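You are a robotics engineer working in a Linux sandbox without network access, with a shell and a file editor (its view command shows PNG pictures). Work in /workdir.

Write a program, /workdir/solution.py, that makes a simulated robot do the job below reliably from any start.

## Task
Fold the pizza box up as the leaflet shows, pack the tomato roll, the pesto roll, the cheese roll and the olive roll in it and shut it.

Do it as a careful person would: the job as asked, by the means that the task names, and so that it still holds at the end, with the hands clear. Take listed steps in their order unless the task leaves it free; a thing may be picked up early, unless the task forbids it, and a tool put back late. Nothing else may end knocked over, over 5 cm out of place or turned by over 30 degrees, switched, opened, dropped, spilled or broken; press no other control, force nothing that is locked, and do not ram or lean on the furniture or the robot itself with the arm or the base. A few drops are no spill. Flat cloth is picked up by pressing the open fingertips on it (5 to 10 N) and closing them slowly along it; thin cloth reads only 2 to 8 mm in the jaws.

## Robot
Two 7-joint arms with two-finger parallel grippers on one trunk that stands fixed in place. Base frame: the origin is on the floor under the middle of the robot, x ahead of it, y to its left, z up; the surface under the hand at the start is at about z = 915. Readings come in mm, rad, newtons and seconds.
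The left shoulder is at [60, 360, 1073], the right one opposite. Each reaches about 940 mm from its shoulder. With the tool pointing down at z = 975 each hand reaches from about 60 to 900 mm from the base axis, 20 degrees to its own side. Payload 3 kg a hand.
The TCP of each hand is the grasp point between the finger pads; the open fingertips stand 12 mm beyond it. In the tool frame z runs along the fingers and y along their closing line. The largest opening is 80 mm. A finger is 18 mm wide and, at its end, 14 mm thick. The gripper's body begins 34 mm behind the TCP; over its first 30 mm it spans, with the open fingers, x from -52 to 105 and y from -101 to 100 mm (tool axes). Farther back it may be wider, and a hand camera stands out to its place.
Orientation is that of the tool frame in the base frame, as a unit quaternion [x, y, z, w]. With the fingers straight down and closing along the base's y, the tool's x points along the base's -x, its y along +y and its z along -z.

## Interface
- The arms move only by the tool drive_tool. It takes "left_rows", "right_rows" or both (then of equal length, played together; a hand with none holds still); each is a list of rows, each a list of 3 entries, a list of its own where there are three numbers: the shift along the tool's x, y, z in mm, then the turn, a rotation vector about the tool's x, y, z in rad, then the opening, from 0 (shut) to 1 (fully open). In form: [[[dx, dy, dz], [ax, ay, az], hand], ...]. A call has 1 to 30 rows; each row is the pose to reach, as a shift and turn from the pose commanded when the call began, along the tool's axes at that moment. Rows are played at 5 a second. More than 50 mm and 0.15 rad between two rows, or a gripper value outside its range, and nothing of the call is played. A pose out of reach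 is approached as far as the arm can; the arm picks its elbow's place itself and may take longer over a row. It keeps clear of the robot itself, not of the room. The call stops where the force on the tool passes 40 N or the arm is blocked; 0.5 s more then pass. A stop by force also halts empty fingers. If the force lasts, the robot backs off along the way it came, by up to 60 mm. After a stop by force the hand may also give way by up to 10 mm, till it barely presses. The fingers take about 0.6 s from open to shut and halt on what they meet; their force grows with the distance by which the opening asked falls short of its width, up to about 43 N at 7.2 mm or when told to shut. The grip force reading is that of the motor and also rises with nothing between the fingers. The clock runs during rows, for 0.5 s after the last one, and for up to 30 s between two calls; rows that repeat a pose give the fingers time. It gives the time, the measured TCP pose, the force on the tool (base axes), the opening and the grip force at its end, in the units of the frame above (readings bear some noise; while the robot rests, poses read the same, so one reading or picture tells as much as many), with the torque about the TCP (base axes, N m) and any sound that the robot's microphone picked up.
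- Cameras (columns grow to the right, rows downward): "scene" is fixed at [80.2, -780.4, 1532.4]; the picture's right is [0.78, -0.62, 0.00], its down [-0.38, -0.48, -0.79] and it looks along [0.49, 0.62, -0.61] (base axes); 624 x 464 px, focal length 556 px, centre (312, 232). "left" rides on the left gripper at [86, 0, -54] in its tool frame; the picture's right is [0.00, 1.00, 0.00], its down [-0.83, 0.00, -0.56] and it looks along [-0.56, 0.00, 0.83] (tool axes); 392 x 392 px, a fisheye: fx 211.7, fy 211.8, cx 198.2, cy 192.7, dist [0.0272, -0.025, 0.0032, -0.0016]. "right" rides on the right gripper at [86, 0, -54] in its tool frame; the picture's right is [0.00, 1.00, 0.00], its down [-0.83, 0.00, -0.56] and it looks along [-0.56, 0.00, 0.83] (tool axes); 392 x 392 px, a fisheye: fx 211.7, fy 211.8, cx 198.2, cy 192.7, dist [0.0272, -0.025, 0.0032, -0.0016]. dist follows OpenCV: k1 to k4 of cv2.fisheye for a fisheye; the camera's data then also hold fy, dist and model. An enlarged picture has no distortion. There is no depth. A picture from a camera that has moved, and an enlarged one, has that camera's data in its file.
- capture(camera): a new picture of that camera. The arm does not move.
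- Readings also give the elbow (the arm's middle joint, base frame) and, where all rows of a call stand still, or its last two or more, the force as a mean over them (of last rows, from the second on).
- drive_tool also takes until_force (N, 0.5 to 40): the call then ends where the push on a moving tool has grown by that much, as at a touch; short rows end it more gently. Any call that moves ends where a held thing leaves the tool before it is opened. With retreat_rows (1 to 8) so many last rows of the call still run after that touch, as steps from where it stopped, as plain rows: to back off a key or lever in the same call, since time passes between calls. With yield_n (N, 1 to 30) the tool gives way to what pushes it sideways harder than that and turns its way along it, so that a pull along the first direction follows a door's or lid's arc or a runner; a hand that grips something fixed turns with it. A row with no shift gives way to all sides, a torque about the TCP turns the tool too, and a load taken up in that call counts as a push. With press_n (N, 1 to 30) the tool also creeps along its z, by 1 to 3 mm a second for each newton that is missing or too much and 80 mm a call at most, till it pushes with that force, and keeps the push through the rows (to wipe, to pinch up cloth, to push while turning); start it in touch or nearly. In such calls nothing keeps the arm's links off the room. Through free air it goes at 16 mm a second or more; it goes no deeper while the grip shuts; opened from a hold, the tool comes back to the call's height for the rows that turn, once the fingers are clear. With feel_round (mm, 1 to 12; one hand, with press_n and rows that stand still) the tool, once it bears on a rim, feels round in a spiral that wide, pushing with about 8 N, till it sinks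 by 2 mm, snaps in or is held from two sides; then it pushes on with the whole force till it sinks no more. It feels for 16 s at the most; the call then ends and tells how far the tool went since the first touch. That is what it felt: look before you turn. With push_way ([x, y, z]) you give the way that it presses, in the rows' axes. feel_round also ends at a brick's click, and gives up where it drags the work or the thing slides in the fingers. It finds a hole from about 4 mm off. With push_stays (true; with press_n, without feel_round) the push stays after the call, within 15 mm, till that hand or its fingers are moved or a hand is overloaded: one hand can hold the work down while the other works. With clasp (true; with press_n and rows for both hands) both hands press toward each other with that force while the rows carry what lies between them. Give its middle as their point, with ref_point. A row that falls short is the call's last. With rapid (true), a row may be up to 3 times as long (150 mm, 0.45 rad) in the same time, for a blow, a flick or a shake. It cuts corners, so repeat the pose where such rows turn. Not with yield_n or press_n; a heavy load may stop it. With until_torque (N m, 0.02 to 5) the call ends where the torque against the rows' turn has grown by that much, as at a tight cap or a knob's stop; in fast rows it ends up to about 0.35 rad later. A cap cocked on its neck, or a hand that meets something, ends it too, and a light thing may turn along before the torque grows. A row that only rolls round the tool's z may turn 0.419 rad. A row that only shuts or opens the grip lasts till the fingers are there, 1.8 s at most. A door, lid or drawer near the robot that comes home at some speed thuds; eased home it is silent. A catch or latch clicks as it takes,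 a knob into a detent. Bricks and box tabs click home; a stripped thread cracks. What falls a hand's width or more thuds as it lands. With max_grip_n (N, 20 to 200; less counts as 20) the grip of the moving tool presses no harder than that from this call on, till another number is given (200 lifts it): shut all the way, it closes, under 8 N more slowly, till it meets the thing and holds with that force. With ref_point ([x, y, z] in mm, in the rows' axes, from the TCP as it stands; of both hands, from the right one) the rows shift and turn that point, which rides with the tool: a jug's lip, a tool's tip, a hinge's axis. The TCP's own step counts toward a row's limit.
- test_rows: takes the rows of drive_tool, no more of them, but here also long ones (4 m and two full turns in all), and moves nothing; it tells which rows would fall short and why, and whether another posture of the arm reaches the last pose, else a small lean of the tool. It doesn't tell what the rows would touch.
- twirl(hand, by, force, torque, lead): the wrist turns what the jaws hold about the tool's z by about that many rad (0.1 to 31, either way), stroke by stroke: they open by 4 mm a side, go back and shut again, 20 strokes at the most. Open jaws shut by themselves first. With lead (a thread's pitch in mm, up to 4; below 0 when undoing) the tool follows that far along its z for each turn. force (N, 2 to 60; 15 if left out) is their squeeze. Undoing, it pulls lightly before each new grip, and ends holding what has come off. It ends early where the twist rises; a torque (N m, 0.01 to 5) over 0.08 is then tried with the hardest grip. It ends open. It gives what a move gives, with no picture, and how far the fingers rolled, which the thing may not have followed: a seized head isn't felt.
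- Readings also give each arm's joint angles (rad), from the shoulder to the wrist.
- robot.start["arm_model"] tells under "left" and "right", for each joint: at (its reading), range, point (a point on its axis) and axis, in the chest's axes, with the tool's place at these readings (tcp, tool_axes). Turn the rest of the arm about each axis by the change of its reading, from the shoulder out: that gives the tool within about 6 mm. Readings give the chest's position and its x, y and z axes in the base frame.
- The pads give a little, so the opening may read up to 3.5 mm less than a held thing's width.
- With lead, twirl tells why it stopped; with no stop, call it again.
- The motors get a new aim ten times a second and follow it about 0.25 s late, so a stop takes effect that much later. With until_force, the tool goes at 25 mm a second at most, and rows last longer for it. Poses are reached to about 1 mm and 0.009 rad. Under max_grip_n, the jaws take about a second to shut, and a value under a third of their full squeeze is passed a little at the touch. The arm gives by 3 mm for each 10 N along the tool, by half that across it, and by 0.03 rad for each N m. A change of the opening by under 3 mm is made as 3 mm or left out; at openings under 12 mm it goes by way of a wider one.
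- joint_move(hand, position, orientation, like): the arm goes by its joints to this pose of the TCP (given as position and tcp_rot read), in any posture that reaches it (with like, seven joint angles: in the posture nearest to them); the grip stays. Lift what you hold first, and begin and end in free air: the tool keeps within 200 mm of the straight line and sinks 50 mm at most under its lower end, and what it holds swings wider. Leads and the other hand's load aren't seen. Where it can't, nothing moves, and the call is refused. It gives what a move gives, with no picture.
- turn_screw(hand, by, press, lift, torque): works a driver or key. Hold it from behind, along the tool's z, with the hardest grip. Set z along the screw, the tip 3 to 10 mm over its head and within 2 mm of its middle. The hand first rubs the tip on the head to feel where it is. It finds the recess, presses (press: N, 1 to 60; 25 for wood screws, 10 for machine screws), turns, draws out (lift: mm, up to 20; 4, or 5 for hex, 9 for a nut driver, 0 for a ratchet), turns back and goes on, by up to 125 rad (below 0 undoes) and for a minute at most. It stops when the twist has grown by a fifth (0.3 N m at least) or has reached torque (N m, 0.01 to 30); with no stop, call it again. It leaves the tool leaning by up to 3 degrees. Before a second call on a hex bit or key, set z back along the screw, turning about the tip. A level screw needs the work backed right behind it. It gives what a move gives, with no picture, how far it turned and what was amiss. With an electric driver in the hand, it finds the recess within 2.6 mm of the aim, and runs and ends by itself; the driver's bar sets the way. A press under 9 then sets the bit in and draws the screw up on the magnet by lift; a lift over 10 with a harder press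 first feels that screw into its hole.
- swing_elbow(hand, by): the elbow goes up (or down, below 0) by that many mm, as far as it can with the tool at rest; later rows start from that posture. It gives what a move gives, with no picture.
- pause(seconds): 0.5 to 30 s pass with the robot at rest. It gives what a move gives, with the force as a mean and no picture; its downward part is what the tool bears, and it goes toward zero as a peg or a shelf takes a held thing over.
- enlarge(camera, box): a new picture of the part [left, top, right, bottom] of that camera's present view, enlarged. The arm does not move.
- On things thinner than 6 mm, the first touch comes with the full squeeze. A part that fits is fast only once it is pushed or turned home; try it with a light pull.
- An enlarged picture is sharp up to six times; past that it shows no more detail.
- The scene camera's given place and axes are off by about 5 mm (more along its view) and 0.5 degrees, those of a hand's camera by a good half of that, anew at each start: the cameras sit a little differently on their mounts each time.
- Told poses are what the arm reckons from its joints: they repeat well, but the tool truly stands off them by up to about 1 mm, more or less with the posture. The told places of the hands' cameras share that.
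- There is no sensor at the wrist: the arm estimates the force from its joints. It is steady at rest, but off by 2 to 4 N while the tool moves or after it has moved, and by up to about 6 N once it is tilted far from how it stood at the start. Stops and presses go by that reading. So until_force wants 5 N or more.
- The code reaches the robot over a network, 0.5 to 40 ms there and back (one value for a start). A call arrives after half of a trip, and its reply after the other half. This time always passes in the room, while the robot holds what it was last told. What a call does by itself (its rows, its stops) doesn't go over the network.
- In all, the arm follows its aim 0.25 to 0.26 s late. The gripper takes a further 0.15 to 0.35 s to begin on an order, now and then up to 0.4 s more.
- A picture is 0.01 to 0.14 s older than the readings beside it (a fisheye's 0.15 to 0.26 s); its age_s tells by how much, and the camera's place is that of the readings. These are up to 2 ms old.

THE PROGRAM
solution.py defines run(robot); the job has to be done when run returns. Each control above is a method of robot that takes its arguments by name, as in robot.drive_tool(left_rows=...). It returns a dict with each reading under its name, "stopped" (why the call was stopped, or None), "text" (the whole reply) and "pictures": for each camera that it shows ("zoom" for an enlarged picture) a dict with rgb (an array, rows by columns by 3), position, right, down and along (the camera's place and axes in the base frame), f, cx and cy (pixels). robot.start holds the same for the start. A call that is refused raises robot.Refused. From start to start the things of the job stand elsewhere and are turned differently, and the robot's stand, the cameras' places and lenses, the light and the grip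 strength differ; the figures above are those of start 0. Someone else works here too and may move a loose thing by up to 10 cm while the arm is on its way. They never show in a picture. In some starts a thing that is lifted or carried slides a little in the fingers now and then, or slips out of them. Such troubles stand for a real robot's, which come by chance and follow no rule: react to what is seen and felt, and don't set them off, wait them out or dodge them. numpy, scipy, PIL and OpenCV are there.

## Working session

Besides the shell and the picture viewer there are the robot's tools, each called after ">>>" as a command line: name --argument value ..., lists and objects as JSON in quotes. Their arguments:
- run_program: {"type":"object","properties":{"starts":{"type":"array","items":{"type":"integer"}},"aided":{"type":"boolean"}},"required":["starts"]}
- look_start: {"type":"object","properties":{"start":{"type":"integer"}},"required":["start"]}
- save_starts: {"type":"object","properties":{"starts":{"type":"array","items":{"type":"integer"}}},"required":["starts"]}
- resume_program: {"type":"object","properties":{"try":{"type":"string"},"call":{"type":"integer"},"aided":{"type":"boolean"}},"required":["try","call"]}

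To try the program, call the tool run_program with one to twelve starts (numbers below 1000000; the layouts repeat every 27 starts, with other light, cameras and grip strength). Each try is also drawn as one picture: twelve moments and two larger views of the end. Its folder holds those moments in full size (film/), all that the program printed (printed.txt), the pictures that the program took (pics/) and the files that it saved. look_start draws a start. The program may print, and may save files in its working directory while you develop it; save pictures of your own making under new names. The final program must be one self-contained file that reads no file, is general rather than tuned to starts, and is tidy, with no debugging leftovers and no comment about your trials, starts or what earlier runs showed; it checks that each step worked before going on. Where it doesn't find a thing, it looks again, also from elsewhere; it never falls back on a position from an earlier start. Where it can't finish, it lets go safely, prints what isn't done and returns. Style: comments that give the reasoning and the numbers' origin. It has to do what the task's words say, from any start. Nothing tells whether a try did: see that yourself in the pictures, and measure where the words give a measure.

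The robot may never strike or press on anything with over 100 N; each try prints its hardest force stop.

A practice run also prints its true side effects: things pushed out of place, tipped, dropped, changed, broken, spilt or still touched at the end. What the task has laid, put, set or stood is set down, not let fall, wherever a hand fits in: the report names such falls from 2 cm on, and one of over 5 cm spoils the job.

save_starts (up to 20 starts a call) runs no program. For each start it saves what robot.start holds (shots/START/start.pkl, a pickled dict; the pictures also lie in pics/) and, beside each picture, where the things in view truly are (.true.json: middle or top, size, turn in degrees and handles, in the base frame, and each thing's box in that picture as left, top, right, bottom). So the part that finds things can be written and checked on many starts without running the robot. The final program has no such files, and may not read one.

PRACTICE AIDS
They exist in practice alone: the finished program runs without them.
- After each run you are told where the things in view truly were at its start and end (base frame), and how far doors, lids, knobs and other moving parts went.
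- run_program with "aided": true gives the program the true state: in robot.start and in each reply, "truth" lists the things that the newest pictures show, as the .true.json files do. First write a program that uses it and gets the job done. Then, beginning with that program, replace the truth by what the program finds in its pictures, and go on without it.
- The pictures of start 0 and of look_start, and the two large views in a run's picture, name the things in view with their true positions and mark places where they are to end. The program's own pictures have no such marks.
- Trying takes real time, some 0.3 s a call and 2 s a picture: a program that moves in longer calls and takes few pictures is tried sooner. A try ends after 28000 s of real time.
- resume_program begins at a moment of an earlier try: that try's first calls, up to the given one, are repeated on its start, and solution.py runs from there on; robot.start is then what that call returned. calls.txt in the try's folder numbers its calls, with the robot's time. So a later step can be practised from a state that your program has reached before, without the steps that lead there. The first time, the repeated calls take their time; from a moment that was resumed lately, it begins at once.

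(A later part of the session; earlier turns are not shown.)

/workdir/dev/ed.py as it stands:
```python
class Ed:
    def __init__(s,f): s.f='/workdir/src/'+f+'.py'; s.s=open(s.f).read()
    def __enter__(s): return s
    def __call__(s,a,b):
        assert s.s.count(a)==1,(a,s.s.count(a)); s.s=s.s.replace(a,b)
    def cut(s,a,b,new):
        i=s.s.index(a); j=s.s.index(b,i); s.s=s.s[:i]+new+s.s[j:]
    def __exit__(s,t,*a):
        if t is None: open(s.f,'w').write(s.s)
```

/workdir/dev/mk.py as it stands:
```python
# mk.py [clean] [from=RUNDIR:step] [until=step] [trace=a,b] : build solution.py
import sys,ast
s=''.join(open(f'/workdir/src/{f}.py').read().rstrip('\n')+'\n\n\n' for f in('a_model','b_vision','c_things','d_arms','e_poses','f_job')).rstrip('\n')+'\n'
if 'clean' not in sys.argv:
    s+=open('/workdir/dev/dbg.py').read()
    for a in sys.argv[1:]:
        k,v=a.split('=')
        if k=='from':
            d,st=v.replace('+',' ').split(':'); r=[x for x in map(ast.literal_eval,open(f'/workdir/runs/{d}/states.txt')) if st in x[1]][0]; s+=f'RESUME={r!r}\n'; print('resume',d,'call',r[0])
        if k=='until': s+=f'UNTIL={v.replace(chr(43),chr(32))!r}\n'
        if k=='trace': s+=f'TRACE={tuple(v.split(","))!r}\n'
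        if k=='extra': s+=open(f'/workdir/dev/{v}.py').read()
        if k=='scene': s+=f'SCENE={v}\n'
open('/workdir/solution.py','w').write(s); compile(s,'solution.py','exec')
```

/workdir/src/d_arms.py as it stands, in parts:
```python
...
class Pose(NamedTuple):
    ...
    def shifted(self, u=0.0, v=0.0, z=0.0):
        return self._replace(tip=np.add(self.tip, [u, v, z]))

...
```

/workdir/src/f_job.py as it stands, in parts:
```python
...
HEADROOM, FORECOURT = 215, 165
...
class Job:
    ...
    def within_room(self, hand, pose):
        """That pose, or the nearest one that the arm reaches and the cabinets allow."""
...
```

```bash
cd /workdir; cat src/e_poses.py; cat dev/dry2.py; cat dev/fake.py
```

```text
# ----------------------------------------------------------------------- poses at the box

NEAR_CREASE = np.array([SIDE, 0, MID])
FAR_CREASE = np.array([-SIDE, 0, MID])
FRONT_CREASE = np.array([0, -END, MID])
BACK_CREASE = np.array([0, END, MID])
BALANCE = 60.0    # v of the flat blank's centre of weight


def side_grip(hand, angle, v, slant, gap, depth=24):
    """The near side, which stands at `angle`, held by its faces `depth` mm from its crease.
    The slant, in the side's own plane, keeps the wrist away from the other hand."""
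    u, z = NEAR_CREASE[::2] + depth * ray(angle)
    heading = -90 if hand == "left" else 90
    return Pose([u, v, z], turn(Y, 90 - angle) @ turn(X, slant) @ down(heading), gap)


def lifted(grip, angle, side_angle):
    """A grip on the flat near side, with the base raised about the far crease."""
    return grip.turned(-Y, side_angle - angle, NEAR_CREASE).turned(-Y, angle, FAR_CREASE)


def far_side_push(angle):
    """Shut fingers behind the far side, from upright on at its face.  Before that they lift its
    edge by friction, for which they bear on it by 3 mm while it is low."""
    out, z = NEAR_CREASE[::2] + (47.5 if angle < 90 else 36) * ray(angle) + MID * ray(angle - 90)
    bearing = np.interp(angle, [26, 60], [3, 0])
    return Pose([bearing - out - HALF, -15, z - 11 * (angle < 90)], down(180), 0)


def ear_axes(s, t, angle):
    """The outer face's normal and the direction of an ear on an upright side."""
    cos, sin = ray(angle)
    return np.array([s * cos, t * sin, 0]), np.array([-s * sin, t * cos, 0])


def far_ear_push(t, angle, side_angle, off=0):
    """One pad of the open hand on a far ear, low down: pushed high up, the ear would lever the
    side over and jam its own corner on the floor.  The hand turns with it up to 90 degrees."""
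    height, heading = 8 + 7 * ray(min(angle, 90))[1], min(angle, 90)
    normal, along = ear_axes(FAR, t, angle)
    root = np.array([-SIDE - height / np.tan(np.radians(side_angle)), t * EAR, height])
    pad = root + 36 * along + (MID + HALF * ray(angle - heading)[1] + off) * normal
    closing = ear_axes(FAR, t, heading)[0]
    lean = turn(np.cross(Z, closing), 9 * (1 - heading / 90))
    return Pose(pad - OPEN / 2 * lean @ closing, lean @ down(90 - t * heading), OPEN)


def near_ear_push(t, angle, side_angle, off=0):
    """The same for a near ear, by the shut fingers' edge, which leaves the other hand room."""
    heading = min(angle, 100)
    normal, along = ear_axes(NEAR, t, angle)
    root = np.array([SIDE + 30 / np.tan(np.radians(side_angle)), t * EAR,
                     12 + 7 * ray(min(angle, 90))[1]])
    tip = root + 38 * along + (MID + ray(angle - heading) @ [HALF, 18] + off) * normal
    return Pose(tip, down(t * heading) @ turn(Y, -9), 0)


def frontward(angle):
    """(v, z) direction of a panel that has been folded up from the front by `angle`."""
    return ray(angle) * [-1, 1]


def inner_wall_point(bend, distance):
    """(v, z) on the inner wall's outer face, with the front wall upright and the two creases
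    above it bent by `bend` together."""
    return (FRONT_CREASE[1:] + WALL * frontward(90) + WALL_TOP * frontward(90 + bend / 2)
            + distance * frontward(90 + bend) + MID * frontward(bend))


FRONT_U = 30.0    # the left hand works the front wall this far off its middle, to spare reach


def front_finger(point, gap, behind):
    """The left hand upright, with the point `behind` the pad of its lid-side finger at (v, z)."""
    return Pose([FRONT_U, point[0] - gap / 2 - behind, point[1]], down(), gap)


def front_grip(gap, z=20):
    """Astride the finished front wall, which is 9 mm thick."""
    return Pose([FRONT_U, -88.5, z], down(), gap)


def hook(out, crease, inner, outer):
    """The open hand astride a crease of the lid that lies `crease` mm along the way `out`.
    `inner` is where the back corner of one fingertip is, on the lid, and `outer` where the pad's
    corner of the other is, both as (out from the crease, z).  The pads stand proud of the
    fingers, so that the outer one's upper ledge can take an edge along."""
    inner, outer = np.array(inner, float), np.array(outer, float)
    across = unit(outer - inner)
    gap = np.linalg.norm(outer - inner) - FINGER
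    distance, z = outer - across * gap / 2
    middle, heading = (240 * Y, -90) if out[0] else (0 * Y, 0)    # of a wing's straight part
    roll = turn(np.cross(out, Z), np.degrees(np.arctan2(across[1], across[0])))
    return Pose(middle + out * (crease + distance) + z * Z, roll @ down(heading), min(OPEN, gap))


def hook_on(name, inner, outer):
    return hook(*PANELS[name][1:3], inner, outer)


def hook_stroke(name, part):
    """The hook on its way from under a flat panel (part 0) to where that is at 156 degrees (6)."""
    outer = [(25, 4), (16.5, 10), (6.5, 16), (-3.5, 22), (-13.5, 24), (-21.5, 20), (-25.5, 16)]
    return hook_on(name, (-67.5, 4), [np.interp(part, range(7), c) for c in zip(*outer)])


def hook_approach(name, angle):
    """The hook's way down, on which its inner finger takes the lid along from that angle."""
    end = hook_on(name, (-47, 42), (43, 8))
    radius = np.linalg.norm((end.tip - BACK_CREASE)[1:])
    way = [Pose(np.r_[end.tip[0], BACK_CREASE[1:] + radius * ray(a + 8)],
                turn(X, min(15, a / 2)) @ end.axes, OPEN) for a in span(angle, 15, 10)]
    return [way[0].shifted(z=45), *way, end]


def hook_reach(name, angle):
    way = hook_approach(name, angle)
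    return [way[0], way[-1], hook_stroke(name, 0), hook_stroke(name, 5)]


def lid_end_hook(angle):
    """The outer pad's ledge under the flap's end, with the back wall and lid raised by `angle`."""
    across = ray(np.interp(angle, [0, 20, 45, 97], [-19, 0, 0, -42]))
    edge = (BACK_CREASE[1:] + np.interp(angle, [45, 97], [248, 240]) * ray(angle)
            + MID * ray(angle - 90))
    outer = edge - np.interp(angle, [55, 80], [18, 0]) * across[::-1] * [-1, 1]
    return hook(Y, 0, outer - (OPEN + FINGER) * across, outer)


def edges_on(point, lean):
    """Both open fingertips side by side, with their lid-side edges (for a lean to the front)
    or their front edges (for a negative one) at (v, z)."""
    return Pose(np.r_[0, point] - np.sign(lean) * HALF * np.r_[0, ray(lean)],
                turn(X, lean) @ down(90), OPEN)


def behind_lid(angle):
    """Fingertips behind the lid's end, where it rises at `angle` in line with the back wall."""
    return edges_on(BACK_CREASE[1:] + (WALL + LID) * ray(angle) + MID * ray(angle - 90)
                    - 18 * ray(max(angle, 60)), -30)


def on_lid(wall_angle, slope, distance):
    """(v, z) on the lid's outer face; `slope` is 0 for a shut lid and 90 for an upright one."""
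    return (BACK_CREASE[1:] + WALL * ray(wall_angle) + distance * frontward(slope)
            + MID * frontward(slope + 90))


def in_file(point, lean=30, behind=0):
    """The open fingers one behind the other, leaning back, with the point `behind` the front
    finger's pad at (v, z)."""
    return Pose(np.r_[0, point + (OPEN / 2 + behind) * ray(-lean)], turn(X, -lean) @ down(), OPEN)


def lid_pinch(slope):
    """The front finger on the lid, with the other's pad behind the back wall."""
    return in_file(np.array([END + MID, 32.4]) + OPEN * frontward(13 + slope), 13 + slope)


def front_stop():
    """The left fingertips against the front wall, so that the box can't slide off."""
    return edges_on((-END - MID, 46), 60)


def ear_pinch(s, u, v, gap, z=12):
    """The fingers astride a back ear and its side, leaning away from the other wrist."""
    return Pose([s * u, v, z], down(90 - 17.5 * s) @ turn(Y, -10), gap)


# A roll on each of these leaves 14 mm to the next and 25 mm to the walls: room for fingers
# that stand on the box's diagonal.
PLACES = 33.0 * np.array([(FAR, BACK), (NEAR, BACK), (FAR, FRONT), (NEAR, FRONT)])
ROLL_OPEN, ROLL_HEIGHT = 66, 12    # the fingertips are then 2 mm above the tin's rim


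def over_roll(spot, heading=0, lean=0):
    """The fingers astride a roll, leaning to the camera's side."""
    height = ROLL_HEIGHT + (HALF - 3) * ray(lean)[1]    # the fingertips have 3 mm chamfers
    return Pose(np.r_[spot, height], down(heading) @ turn(Y, -lean), ROLL_OPEN)


def over_place(place):
    return over_roll(place, -45 * np.sign(place[0] * place[1])).shifted(z=-1)


def finger_room(spot, heading, others):
    """mm from the open fingers astride a roll to the nearest other roll or wall of the box."""
    points = np.array([spot + s * (ROLL_OPEN / 2 + depth) * ray(heading + 90) + side * ray(heading)
                       for s in (1, -1) for depth in span(0, FINGER, 5) for side in (-HALF, HALF)])
    to_walls = np.abs(np.abs(points).max(1) - SIDE - 1.5) - 4.5
    return min([to_walls.min()] + [np.linalg.norm(points - o, axis=1).min() - ROLL for o in others])


def is_packed(spot):
    """Whether a roll lies within the walls and leaves the other three places free."""
    return np.all(np.abs(spot) >= ROLL) and np.all(np.abs(spot) < SIDE - ROLL + 8)
# dry2.py [all] START[,dy] ... : kinematic dry run of the real program (vision stubbed)
import sys,os,json,traceback; sys.path.insert(0,'/workdir/dev'); from fake import *
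XE={0:435,1:585,2:585,3:385,4:435,5:535,6:285,7:535,8:585,9:535,10:485,11:385,12:535,13:585}
src=''.join(open(f'/workdir/src/{f}.py').read().rstrip('\n')+'\n\n\n' for f in('a_model','b_vision','c_things','d_arms','e_poses','f_job'))
every='all' in sys.argv; LIM=float(os.environ.get('G',20))
for a in [a for a in sys.argv[1:] if a!='all']:
    n=int(a.split(',')[0]); dy=int(a.split(',')[1]) if ',' in a else 0; T={}
    for c in('scene','left','right'):
        for t in json.load(open(f'/workdir/shots/{n}/pics/000_{c}.true.json'))['things']: T[t['name']]=t
    b=T['pizza box']; B=(b['centre'][0],b['centre'][1]+dy,b['yaw']); rolls=np.array([T[k+' roll']['centre'][:2] for k in('tomato','pesto','cheese','olive')])+[0,dy]; xe=XE[n]
    G={}; exec(src,G); f=Fake(n,B,xe); J=G['Job']; Fr=G['Frame']; tinedge=rolls[:,1].min()-60; print('start',a,B,xe)
    def survey(s): s.box=Fr(*B); s.counter=Fr(xe,B[1],180); [s.locate('right',*v) for v in[(70,30,280,-10),(0,170,280,80),(90,130,280,0)]]
    J.survey=survey
    def fit(s,*a,**k): s.unsure={}; return True
    J.fit=fit; G['View']=lambda *a: None
    J.calibrate=lambda s,h,vs: [s.locate(h,*v) for v in vs]
    G['free_run']=lambda v,c,st,w: c.from_room([xe,tinedge if w<0 else tinedge-640,915])[1]
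    def bte(s):
        s.locate(*G['OVER_BLANK'])
        if abs(s.overhang()-10)>1: s.drag_blank(30,0); s.box=Fr(xe+76.5,B[1],180); s.locate(*G['OVER_BLANK'])
    J.bring_to_edge=bte
    def grasp(s,h,p,t): s.move(**{h:[p.opened(0)]},hold=3); s.arms.clicks+=2
    J.grasp=grasp; J.seat_tabs=lambda s: s.move(left=[G['front_grip'](0,4),G['front_grip'](32,80)]); G['Arms'].width=lambda s,h: min(80,s.aim[h].gap if hasattr(s,'aim') else 80); G['Arms'].holds=lambda s,h: True; G['Arms'].reach=lambda s,*a,**k: True
    R=[np.r_[p,915] for p in rolls]
    G['find_rolls']=lambda v,fr,ar,reach: [G['Roll'](fr.from_room(p)[:2],np.array(h)) for p,h in zip(R,G['FILLINGS'].values()) if np.abs(fr.from_room(p)[:2]-ar).max()<reach]
    cr=J.carry_roll
    def carry(s,h,src_,tg):
        cr(s,h,src_,tg); i=np.argmin([np.linalg.norm(s.box.from_room(p)[:2]-src_.tip[:2]) for p in R]); R[i]=s.box.to_room(tg.tip*[1,1,0])
        st=[round(G['stretch'](h,s.box,p)) for p in(src_,tg)]
        if h=='right' or max(st)>700: print('   roll',i,h,tg.tip[:2],st)
    J.carry_roll=carry
    dt=f.drive_tool
    def dt2(**k):
        r=dt(**k); g,err,lim,low=f.res; st=[x for x in traceback.extract_stack() if x.name not in('move','look','locate','dt2','rest','stands')][-1]
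        ss={h:G['stretch'](h,Fr(0,0,0),job.arms.pose(h,Fr(0,0,0))) for h in('left','right')}
        if every or g[0]<LIM or max(err.values())>1 or min(low.values())<5 or min(ss.values())<222: print('  ',cur[:22],st.name,f.rep,f'stretch {min(ss.values()):.0f}' if min(ss.values())<222 else '',where(f,job.box) if os.environ.get('W') else '')
        return r
    f.drive_tool=dt2; sl=J.slide; moves=[]
    def sl2(s,*a,**k):
        b=s.box; sl(s,*a,**k)
        if b is not s.box: moves.append(f'{cur.split()[-2][:4]}{cur.split()[-1][:4]}:{s.box.x-xe:.0f},{s.box.y:.0f}')
    J.slide=sl2; job=J(f)
    for cur,act,chk in job.steps():
        act(); job.level=None
        assert not chk or chk(),cur
    print('   t',round(f.t),*moves)
# kinematic stand-in for the robot: reach, joint limits and clearances, no physics
import numpy as np,pickle,sys
from scipy.spatial.transform import Rotation as Rot
DH=[(0,.333,0),(0,0,-90),(0,.316,90),(.0825,0,90),(-.0825,.384,-90),(0,0,90),(.088,0,90)]
LO=np.array([-2.862,-1.728,-2.862,-3.037,-2.862,.017,-2.862]); HI=np.array([2.862,1.728,2.862,-.105,2.862,3.717,2.862])
SP={1:[(0,-.08,0,.055),(0,-.03,0,.06),(0,0,-.12,.06),(0,0,-.17,.06),(0,0,-.25,.07)],2:[(0,0,.03,.055),(0,0,.08,.055),(0,-.12,0,.055),(0,-.17,0,.055)],
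3:[(0,0,-.06,.05),(0,0,-.1,.06),(.08,.06,0,.052),(.08,.02,0,.052)],4:[(0,0,.02,.052),(0,0,.06,.052),(-.08,.095,0,.055),(-.08,.06,0,.052)],
5:[(0,.03,0,.05),(0,.082,0,.05),(0,0,-.22,.055),(0,.03,-.17,.055),(0,.05,-.12,.048),(0,.06,-.06,.048)],
6:[(0,0,0,.05),(.04,.015,0,.05),(.085,.035,0,.05),(.085,-.02,0,.05)],7:[(0,0,.07,.046),(.02,.04,.08,.025),(.04,.02,.08,.025),(.04,.06,.085,.02),(.06,.04,.085,.02)]}
HS=[(0,y,z,r) for y in(-78,-45,-15,15,45,78) for z,r in((-57,24),(-80,26))]+[(86,0,-60,20),(60,0,-70,16),(0,0,0,14),(0,0,-20,20)]
def Tm(a,d,al,q):
    ca,sa=np.cos(np.radians(al)),np.sin(np.radians(al)); c,s=np.cos(q),np.sin(q)
    return np.array([[c,-s,0,a*1000],[s*ca,c*ca,-sa,-sa*d*1000],[s*sa,c*sa,ca,ca*d*1000],[0,0,0,1]])
class Arm:
    def __init__(s,h,j):
        s.h=h; s.g=1 if h=='right' else -1; s.B=np.eye(4); s.B[:3,3]=[60,-360*s.g,740]
        s.q=np.array([s.g*j[0],j[1],s.g*j[2],-j[3],s.g*j[4],np.pi-j[5],s.g*(j[6]+np.pi/4)])
        s.E=np.eye(4); s.E[2,3]=207; s.E[:3,:3]=Rot.from_rotvec([0,0,np.pi-s.g*np.pi/4]).as_matrix()
    def fk(s,q):
        T=s.B; L=[]
        for (a,d,al),x in zip(DH,q): T=T@Tm(a,d,al,x); L.append(T)
        return L,T@s.E
    def ik(s,p,R):
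        q=s.q.copy()
        for i in range(60):
            L,T=s.fk(q); e=np.r_[(p-T[:3,3])/300,Rot.from_matrix(R@T[:3,:3].T).as_rotvec()]
            if i>4 and np.linalg.norm(e)<3e-4: break
            O=np.array([l[:3,3] for l in L]); Z=np.array([l[:3,2] for l in L])
            J=np.r_[np.cross(Z,T[:3,3]-O).T/300,Z.T]
            x=(2*q-LO-HI)/(HI-LO)
            if q[3]>-.48 and (np.linalg.pinv(J)@e)[3]>0: J[:,3]=0
            W=np.diag(np.where(abs(x)>.985,.02,1)); Ji=W@J.T@np.linalg.inv(J@W@J.T+(2e-4+.05*(e@e)*(i>8))*np.eye(6))
            dq=Ji@e
            if i<5:
                y=np.cross([0,0,1.],O[4]-O[1]); y/=np.linalg.norm(y); g=np.r_[np.cross(Z[:3],O[3]-O[:3])@y/300,0,0,0,0]
                n=-.25*x**15-.6*g*((O[3]-O[1])@y/300); n[2]-=.1*q[2]
                dq=dq+(np.eye(7)-Ji@J)@n
            dq*=min(1,.2/max(1e-9,abs(dq).max())); q=np.clip(q+dq,LO,HI); q[3]=min(q[3],-.47)
        L,T=s.fk(q); e=np.linalg.norm(p-T[:3,3])+300*np.linalg.norm(Rot.from_matrix(R@T[:3,:3].T).as_rotvec())
        if e<25: s.q=q
        return e
    def spheres(s):
        L,T=s.fk(s.q); o=[]
        for k,v in SP.items():
            v=np.array(v)*1000; o.append(np.c_[v[:,:3]@L[k-1][:3,:3].T+L[k-1][:3,3],v[:,3],np.full(len(v),k)])
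        v=np.array(HS,float); o.append(np.c_[v[:,:3]@T[:3,:3].T+T[:3,3],v[:,3],np.full(len(v),8)])
        return np.vstack(o)
class Refused(Exception): pass
class Fake:
    fake=True; Refused=Refused
    def __init__(s,start=0,box=None,xe=435,say=True):
        st=pickle.load(open(f'/workdir/shots/{start}/start.pkl','rb')); s.A={h:Arm(h,st[h+'_joint angles']) for h in('left','right')}
        s.w={'left':80,'right':80}; s.t=0; s.box=box; s.xe=xe; s.cmd={h:a.fk(a.q)[1] for h,a in s.A.items()}; s.pics=st['pictures']; s.start=s.reply(); s.rep=''
    def reply(s):
        r={'stopped':None,'text':'','t':round(s.t,1),'pictures':s.pics,'truth':[{'name':'pizza box','centre':[s.box[0],s.box[1],916],'yaw':s.box[2],'tilt':0}]}
        for h,a in s.A.items():
            T=s.cmd[h]; r.update({h+'_position':T[:3,3].tolist(),h+'_tcp_rot':Rot.from_matrix(T[:3,:3]).as_quat().tolist(),h+'_ft_force':[0,0,0],h+'_torque':[0,0,0],h+'_gripper_width':s.w[h],h+'_grip_force':0,h+'_joint angles':a.q.tolist(),h+'_elbow':a.fk(a.q)[0][3][:3,3].tolist()})
        return r
    def capture(s,**k): return s.reply()
    enlarge=pause=capture
    def gap(s):
        a,b=s.A['left'].spheres(),s.A['right'].spheres(); D=np.linalg.norm(a[:,None,:3]-b[None,:,:3],axis=2)-a[:,None,3]-b[None,:,3]
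        i,j=np.unravel_index(D.argmin(),D.shape); return D[i,j],int(a[i,4]),int(b[j,4])
    def drive_tool(s,left_rows=None,right_rows=None,**k):
        rows={h:r for h,r in(('left',left_rows),('right',right_rows)) if r}; c0=dict(s.cmd); g=(999,0,0); err={h:0 for h in rows}; lim={h:(9,0) for h in rows}; low={h:999 for h in rows}
        for i in range(len(next(iter(rows.values())))):
            for h,r in rows.items():
                D=np.eye(4); D[:3,3]=r[i][0]; D[:3,:3]=Rot.from_rotvec(r[i][1]).as_matrix(); T=c0[h]@D
                assert np.linalg.norm(T[:3,3]-s.cmd[h][:3,3])<50.01, 'row too long'
                s.cmd[h]=T; s.w[h]=max(2.6,80*r[i][2]); a=s.A[h]
                err[h]=max(err[h],a.ik(T[:3,3],T[:3,:3])); m=np.minimum(a.q-LO,HI-a.q); m[3]=min(m[3],-.47-a.q[3]); lim[h]=min(lim[h],(m.min(),m.argmin()+1))
                P=a.spheres(); P=P[(P[:,4]>2)&((P[:,4]<8)|(P[:,3]>20))]; dx=np.maximum(0,s.xe-P[:,0]); low[h]=min(low[h],(np.hypot(dx,np.maximum(0,P[:,2]-915))-P[:,3]).min())
            g=min(g,s.gap()); s.t+=.2
        s.t+=.5; s.res=(g,err,lim,low)
        s.rep=f'gap {g[0]:.0f} L{g[1]}R{g[2]} '+' '.join(f"{h[0]}: "+(f'ERR {err[h]:.0f} ' if err[h]>1 else '')+f'lim {lim[h][0]:.2f} j{lim[h][1]} low {low[h]:.0f}' for h in rows)
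        return s.reply()
def where(f,fr):
    a,b=f.A['left'].spheres(),f.A['right'].spheres(); D=np.linalg.norm(a[:,None,:3]-b[None,:,:3],axis=2)-a[:,None,3]-b[None,:,3]
    i,j=np.unravel_index(D.argmin(),D.shape); return f"L{fr.from_room(a[i,:3]).round()} R{fr.from_room(b[j,:3]).round()} qL {f.A['left'].q.round(1)} qR {f.A['right'].q.round(1)}"
```

```bash
cd /workdir; sed -i "/_wrap(Arms, 'reach'/d" dev/dbg.py; sed -i "s/; G\['Arms'\].reach=lambda s,\*a,\*\*k: True//" dev/dry2.py; sed -i "s/    enlarge=pause=capture/    enlarge=pause=swing_elbow=capture/" dev/fake.py
cat > /tmp/e3.py <<'E'
exec(open('/workdir/dev/ed.py').read())
with Ed('f_job') as e:
    e('''                  right=[off, off.shifted(z=HEADROOM - off.tip[2])])''','''                  right=[off, off.shifted(z=150), self.within_room("right", off.shifted(z=215))])''')
E
python3 /tmp/e3.py; python3 dev/dry2.py 1 3 4 6 8 2>&1 | cut -c1-200 | tail -60; python3 dev/mk.py from=064_start1:shut+the trace=tuck_flap,press_lid
```

```text
start 1 (725.0, -241.0, -167.0) 585
   square the far back ea pinch_back_ear gap 17 L6R5 r: lim 1.07 j4 low 56  
   square the far back ea pinch_back_ear gap 15 L6R5 r: lim 1.05 j4 low 56  
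   square the far back ea pinch_back_ear gap 17 L6R5 r: lim 1.07 j4 low 56  
   t 561 farside:76,-213 nearside:90,-213 backwall:60,-98 nearwing:90,-98 boxdown:60,-83
start 3 (621.0, -218.0, -170.0) 385
   square the far back ea pinch_back_ear gap 15 L6R5 r: lim 0.67 j4 low 56  
   square the far back ea pinch_back_ear gap 13 L6R5 r: lim 0.68 j4 low 56  
   square the far back ea pinch_back_ear gap 15 L6R5 r: lim 0.67 j4 low 56  
   t 566 nearside:140,-216 wallover:110,-215 backear:90,-215 backwall:90,-139 nearwing:150,-139 theflap:90,-139
start 4 (625.0, -111.0, -178.0) 435
   fold in the near back  fold_ear gap 12 L7R8 r: lim 0.13 j4 low 65  
   t 555 nearside:90,-110 backwall:90,-41
start 6 (534.0, -223.0, 176.0) 285
   square the far back ea pinch_back_ear gap 16 L6R5 r: lim 0.60 j4 low 56  
   square the far back ea pinch_back_ear gap 14 L6R5 r: lim 0.62 j4 low 56  
   square the far back ea pinch_back_ear gap 16 L6R5 r: lim 0.61 j4 low 56  
   t 572 farside:76,-205 nearside:240,-205 wallover:210,-205 backear:170,-205 backwall:110,-90 nearwing:250,-90 theflap:90,-90
start 8 (728.0, -338.0, -165.0) 585
   square the far back ea pinch_back_ear gap 15 L6R5 r: lim 1.07 j4 low 56  
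   square the far back ea pinch_back_ear gap 13 L6R5 r: lim 1.06 j4 low 56  
   square the far back ea pinch_back_ear gap 15 L6R5 r: lim 1.08 j4 low 56  
   roll 0 right [-33.  33.] [676, 542]
   roll 1 left [ 33. -33.] [666, 703]
   roll 2 right [33. 33.] [605, 477]
   roll 3 right [-33. -33.] [656, 555]
   t 565 nearside:70,-312 wallover:70,-256 backear:90,-247 backwall:60,-250 nearwing:90,-243 boxdown:60,-235
resume 064_start1 call 357
```

>>> resume_program --try "064_start1" --call 357 --aided true

```text
start 1: the program ran to its end; ended at 712 s after 33 calls; force stops 0; side effects: none; picture: runs/070_start1/film.png
truly, at the start (base frame, mm): pizza box middle [725.0, -241.0, 916.0], turned -167.0 degrees; tomato roll middle [766.0, 122.0, 929.0], turned -95.0 degrees; pizza box inside top [725.0, -242.0, 918.0], turned -167.0 degrees; pesto roll middle [774.0, 206.0, 929.0], turned -25.0 degrees; cheese roll middle [682.0, 130.0, 929.0], turned 45.0 degrees; olive roll middle [690.0, 213.0, 929.0], turned 115.0 degrees; pizza box right front ear middle [591.0, -152.0, 916.0], turned to -0.0 degrees (shut 90.0, open 0.0); pizza box right side middle [617.0, -266.0, 916.0], turned to 0.0 degrees (shut 90.0, open 0.0); small baking tin middle [728.0, 168.0, 920.0], turned -95.0 degrees; pizza box front wall middle [699.0, -128.0, 916.0], turned to -0.0 degrees (shut 90.0, open 0.0); pizza box wall top middle [692.0, -101.0, 916.0], turned to -0.0 degrees (shut 90.0, open 0.0); pizza box inner wall middle [686.0, -75.0, 916.0], turned to 0.0 degrees (shut 90.0, open 0.0); pizza box right back ear middle [644.0, -378.0, 916.0], turned to 0.0 degrees (shut 90.0, open 0.0); toaster browning dial middle [877.0, 110.0, 953.0], turned to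 100.0 degrees (shut 0.0, open 250.0); pizza box left front ear middle [806.0, -101.0, 916.0], turned to -0.0 degrees (shut 90.0, open 0.0); pizza box back wall middle [751.0, -353.0, 916.0], turned to -0.0 degrees (shut 90.0, open 0.0)
truly, at the end (base frame, mm): pizza box middle [648.0, -83.0, 916.0], turned 179.0 degrees; tomato roll middle [616.0, -120.0, 928.0], turned -142.0 degrees; pizza box inside top [648.0, -85.0, 918.0], turned 179.0 degrees; pesto roll middle [684.0, -53.0, 928.0], turned -72.0 degrees; cheese roll middle [617.0, -53.0, 928.0], turned 89.0 degrees; olive roll middle [682.0, -122.0, 928.0], turned 160.0 degrees; pizza box wall top middle [650.0, 5.0, 965.0], turned to 86.7 degrees (shut 90.0, open 0.0); pizza box front wall middle [650.0, 9.0, 941.0], turned to 89.4 degrees (shut 90.0, open 0.0); pizza box inner wall middle [650.0, 1.0, 941.0], turned to 92.4 degrees (shut 90.0, open 0.0); pizza box lid flap middle [650.0, -3.0, 943.0], turned to 86.3 degrees (shut 90.0, open 0.0); pizza box lid middle [648.0, -90.0, 963.0], turned to 93.4 degrees (shut 90.0, open 0.0); small baking tin middle [728.0, 168.0, 920.0], turned -95.0 degrees; pizza box right lid wing middle [566.0, -86.0, 945.0], turned to 90.3 degrees (shut 90.0, open 0.0); pizza box right back ear middle [587.0, -170.0, 941.0], turned to 89.6 degrees (shut 90.0, open 0.0); pizza box right side middle [562.0, -82.0, 941.0], turned to 89.3 degrees (shut 90.0, open 0.0); pizza box back wall middle [647.0, -176.0, 941.0], turned to 87.4 degrees (shut 90.0, open 0.0)
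truly, parts that move: pizza box right front ear turns from 90 (shut) to 0 (open) degrees: -0 at the start, -0 to -0 on the way, -0 at the end; pizza box right side turns from 90 (shut) to 0 (open) degrees: 0 at the start, 0 to 89.3 on the way, 89.3 at the end; pizza box front wall turns from 90 (shut) to 0 (open) degrees: -0 at the start, -0 to 89.4 on the way, 89.4 at the end; pizza box wall top turns from 90 (shut) to 0 (open) degrees: -0 at the start, -0 to 86.8 on the way, 86.7 at the end; pizza box inner wall turns from 90 (shut) to 0 (open) degrees: 0 at the start, 0 to 92.4 on the way, 92.4 at the end; pizza box right back ear turns from 90 (shut) to 0 (open) degrees: 0 at the start, 0 to 90.1 on the way, 89.6 at the end; toaster browning dial turns from 0 (shut) to 250 (open) degrees: 100 at the start, 100 to 100 on the way, 100 at the end; pizza box left front ear turns from 90 (shut) to 0 (open) degrees: -0 at the start, -0 to -0 on the way, -0 at the end
The box is folded, packed and shut.
```

```bash
cd /workdir; grep -E "tuck|press_lid|fit|>" runs/070_start1/log.txt | cut -c1-230; python3 dev/mk.py
```

```text
  #360 fit ok [650.3 -85.5 179. ] share 0.89 doubt 0.4 back:35/34.6 true-est u 1.4 v -3.5 yaw -0.0 tilt 0 | back=35 Fbe=84 Fwing=89 Fside=89 flap=55 Nbe=88 Nwing=91 Nside=89 top=87
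    m372 tuck_flap:1470 t692 L [  -0.2 -124.    88.9] e [-0.2 -0.3  0.8] F [-2.5 -0.3 -0.1] w 80.1 g 0.1  
      > back=90 front=89 inner=92 Fbe=90 Fwing=89 lid=72 flap=55 Nbe=90 Nwing=91 top=87
    m374 tuck_flap:1472 t693 L [  -0.2 -103.9   93.9] e [-0.2  0.4  0.3] F [-2.1 -1.3 -0.5] w 80.1 g 0.1 R [ 0.5 58.7 52.7] e [0.5 0.4 0.3] F [0.3 0.6 2.2] w 79.8 g 0.3  
      > back=90 front=89 inner=92 Fbe=90 Fwing=89 lid=72 flap=55 Nbe=90 Nwing=91 top=87
    m376 tuck_flap:1473 t697 L [ -0.7 -80.   78.9] e [-0.7 -3.5  0.3] F [-2.9 -7.2  2.1] w 80.1 g 0.0  
      > back=86 front=89 inner=92 Fbe=89 Fwing=89 lid=78 flap=97 Nbe=89 Nwing=91 top=87
    m378 tuck_flap:1475 t699 L [ -1.3 -83.9  60.6] e [-1.3 -2.8  0.7] F [-1.9 -5.   1.4] w 80.1 g 0.1 R [-0.4 59.8 48.5] e [-0.4  3.5  0.1] F [-0.3  6.6  1.6] w 80.1 g 1.3  
      > back=86 front=89 inner=92 Fbe=89 Fwing=89 lid=84 flap=93 Nbe=89 Nwing=90 top=87
    m380 tuck_flap:1478 t700 L [  -0.1 -105.8   62.3] e [-0.1 -0.7  0.4] F [-2.6 -1.  -0.7] w 80.1 g 0.1  
      > back=86 front=89 inner=92 Fbe=89 Fwing=89 lid=84 flap=91 Nbe=89 Nwing=90 top=87
    m382 press_lid:1486 t703 L [  0. -67.  97.] e [0.  0.2 0.4] F [-1.7 -0.1 -0.3] w 80.1 g 0.0  
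      > back=86 front=89 inner=92 Fbe=89 Fwing=89 lid=84 flap=91 Nbe=89 Nwing=90 top=87
    m384 press_lid:1488 t707 L [ -0.3 -68.2  56. ] e [-0.3 -1.   0.4] F [-2.4 -0.9 -0.3] w 80.1 g 0.1  
      > back=87 front=89 inner=92 Fbe=90 Fwing=88 lid=93 flap=86 Nbe=90 Nwing=90 top=87
    m386 press_lid:1490 t709 L [  -0.4 -155.5  192.5] e [-0.4 -0.3 -0.1] F [-3.  -0.9 -2.1] w 80.1 g 0.0 R [ -0.2  71.7 269.1] e [-0.2  0.3  0.4] F [-1.4  0.6  0.9] w 79.8 g 0.2  
      > front=89 inner=92 Fwing=88 Fside=89 lid=93 flap=86 Nwing=90 Nside=89 top=87
  #389 fit ok [650.1 -87.8 179. ] share 0.87 doubt 0.4 lid:85/93.4 back:91/87.4 true-est u 2.2 v -4.8 yaw -0.0 tilt 0 | back=87 front=89 inner=92 lid=93 flap=86 Nbe=90 Nwing=90 Nside=89 top=87
```

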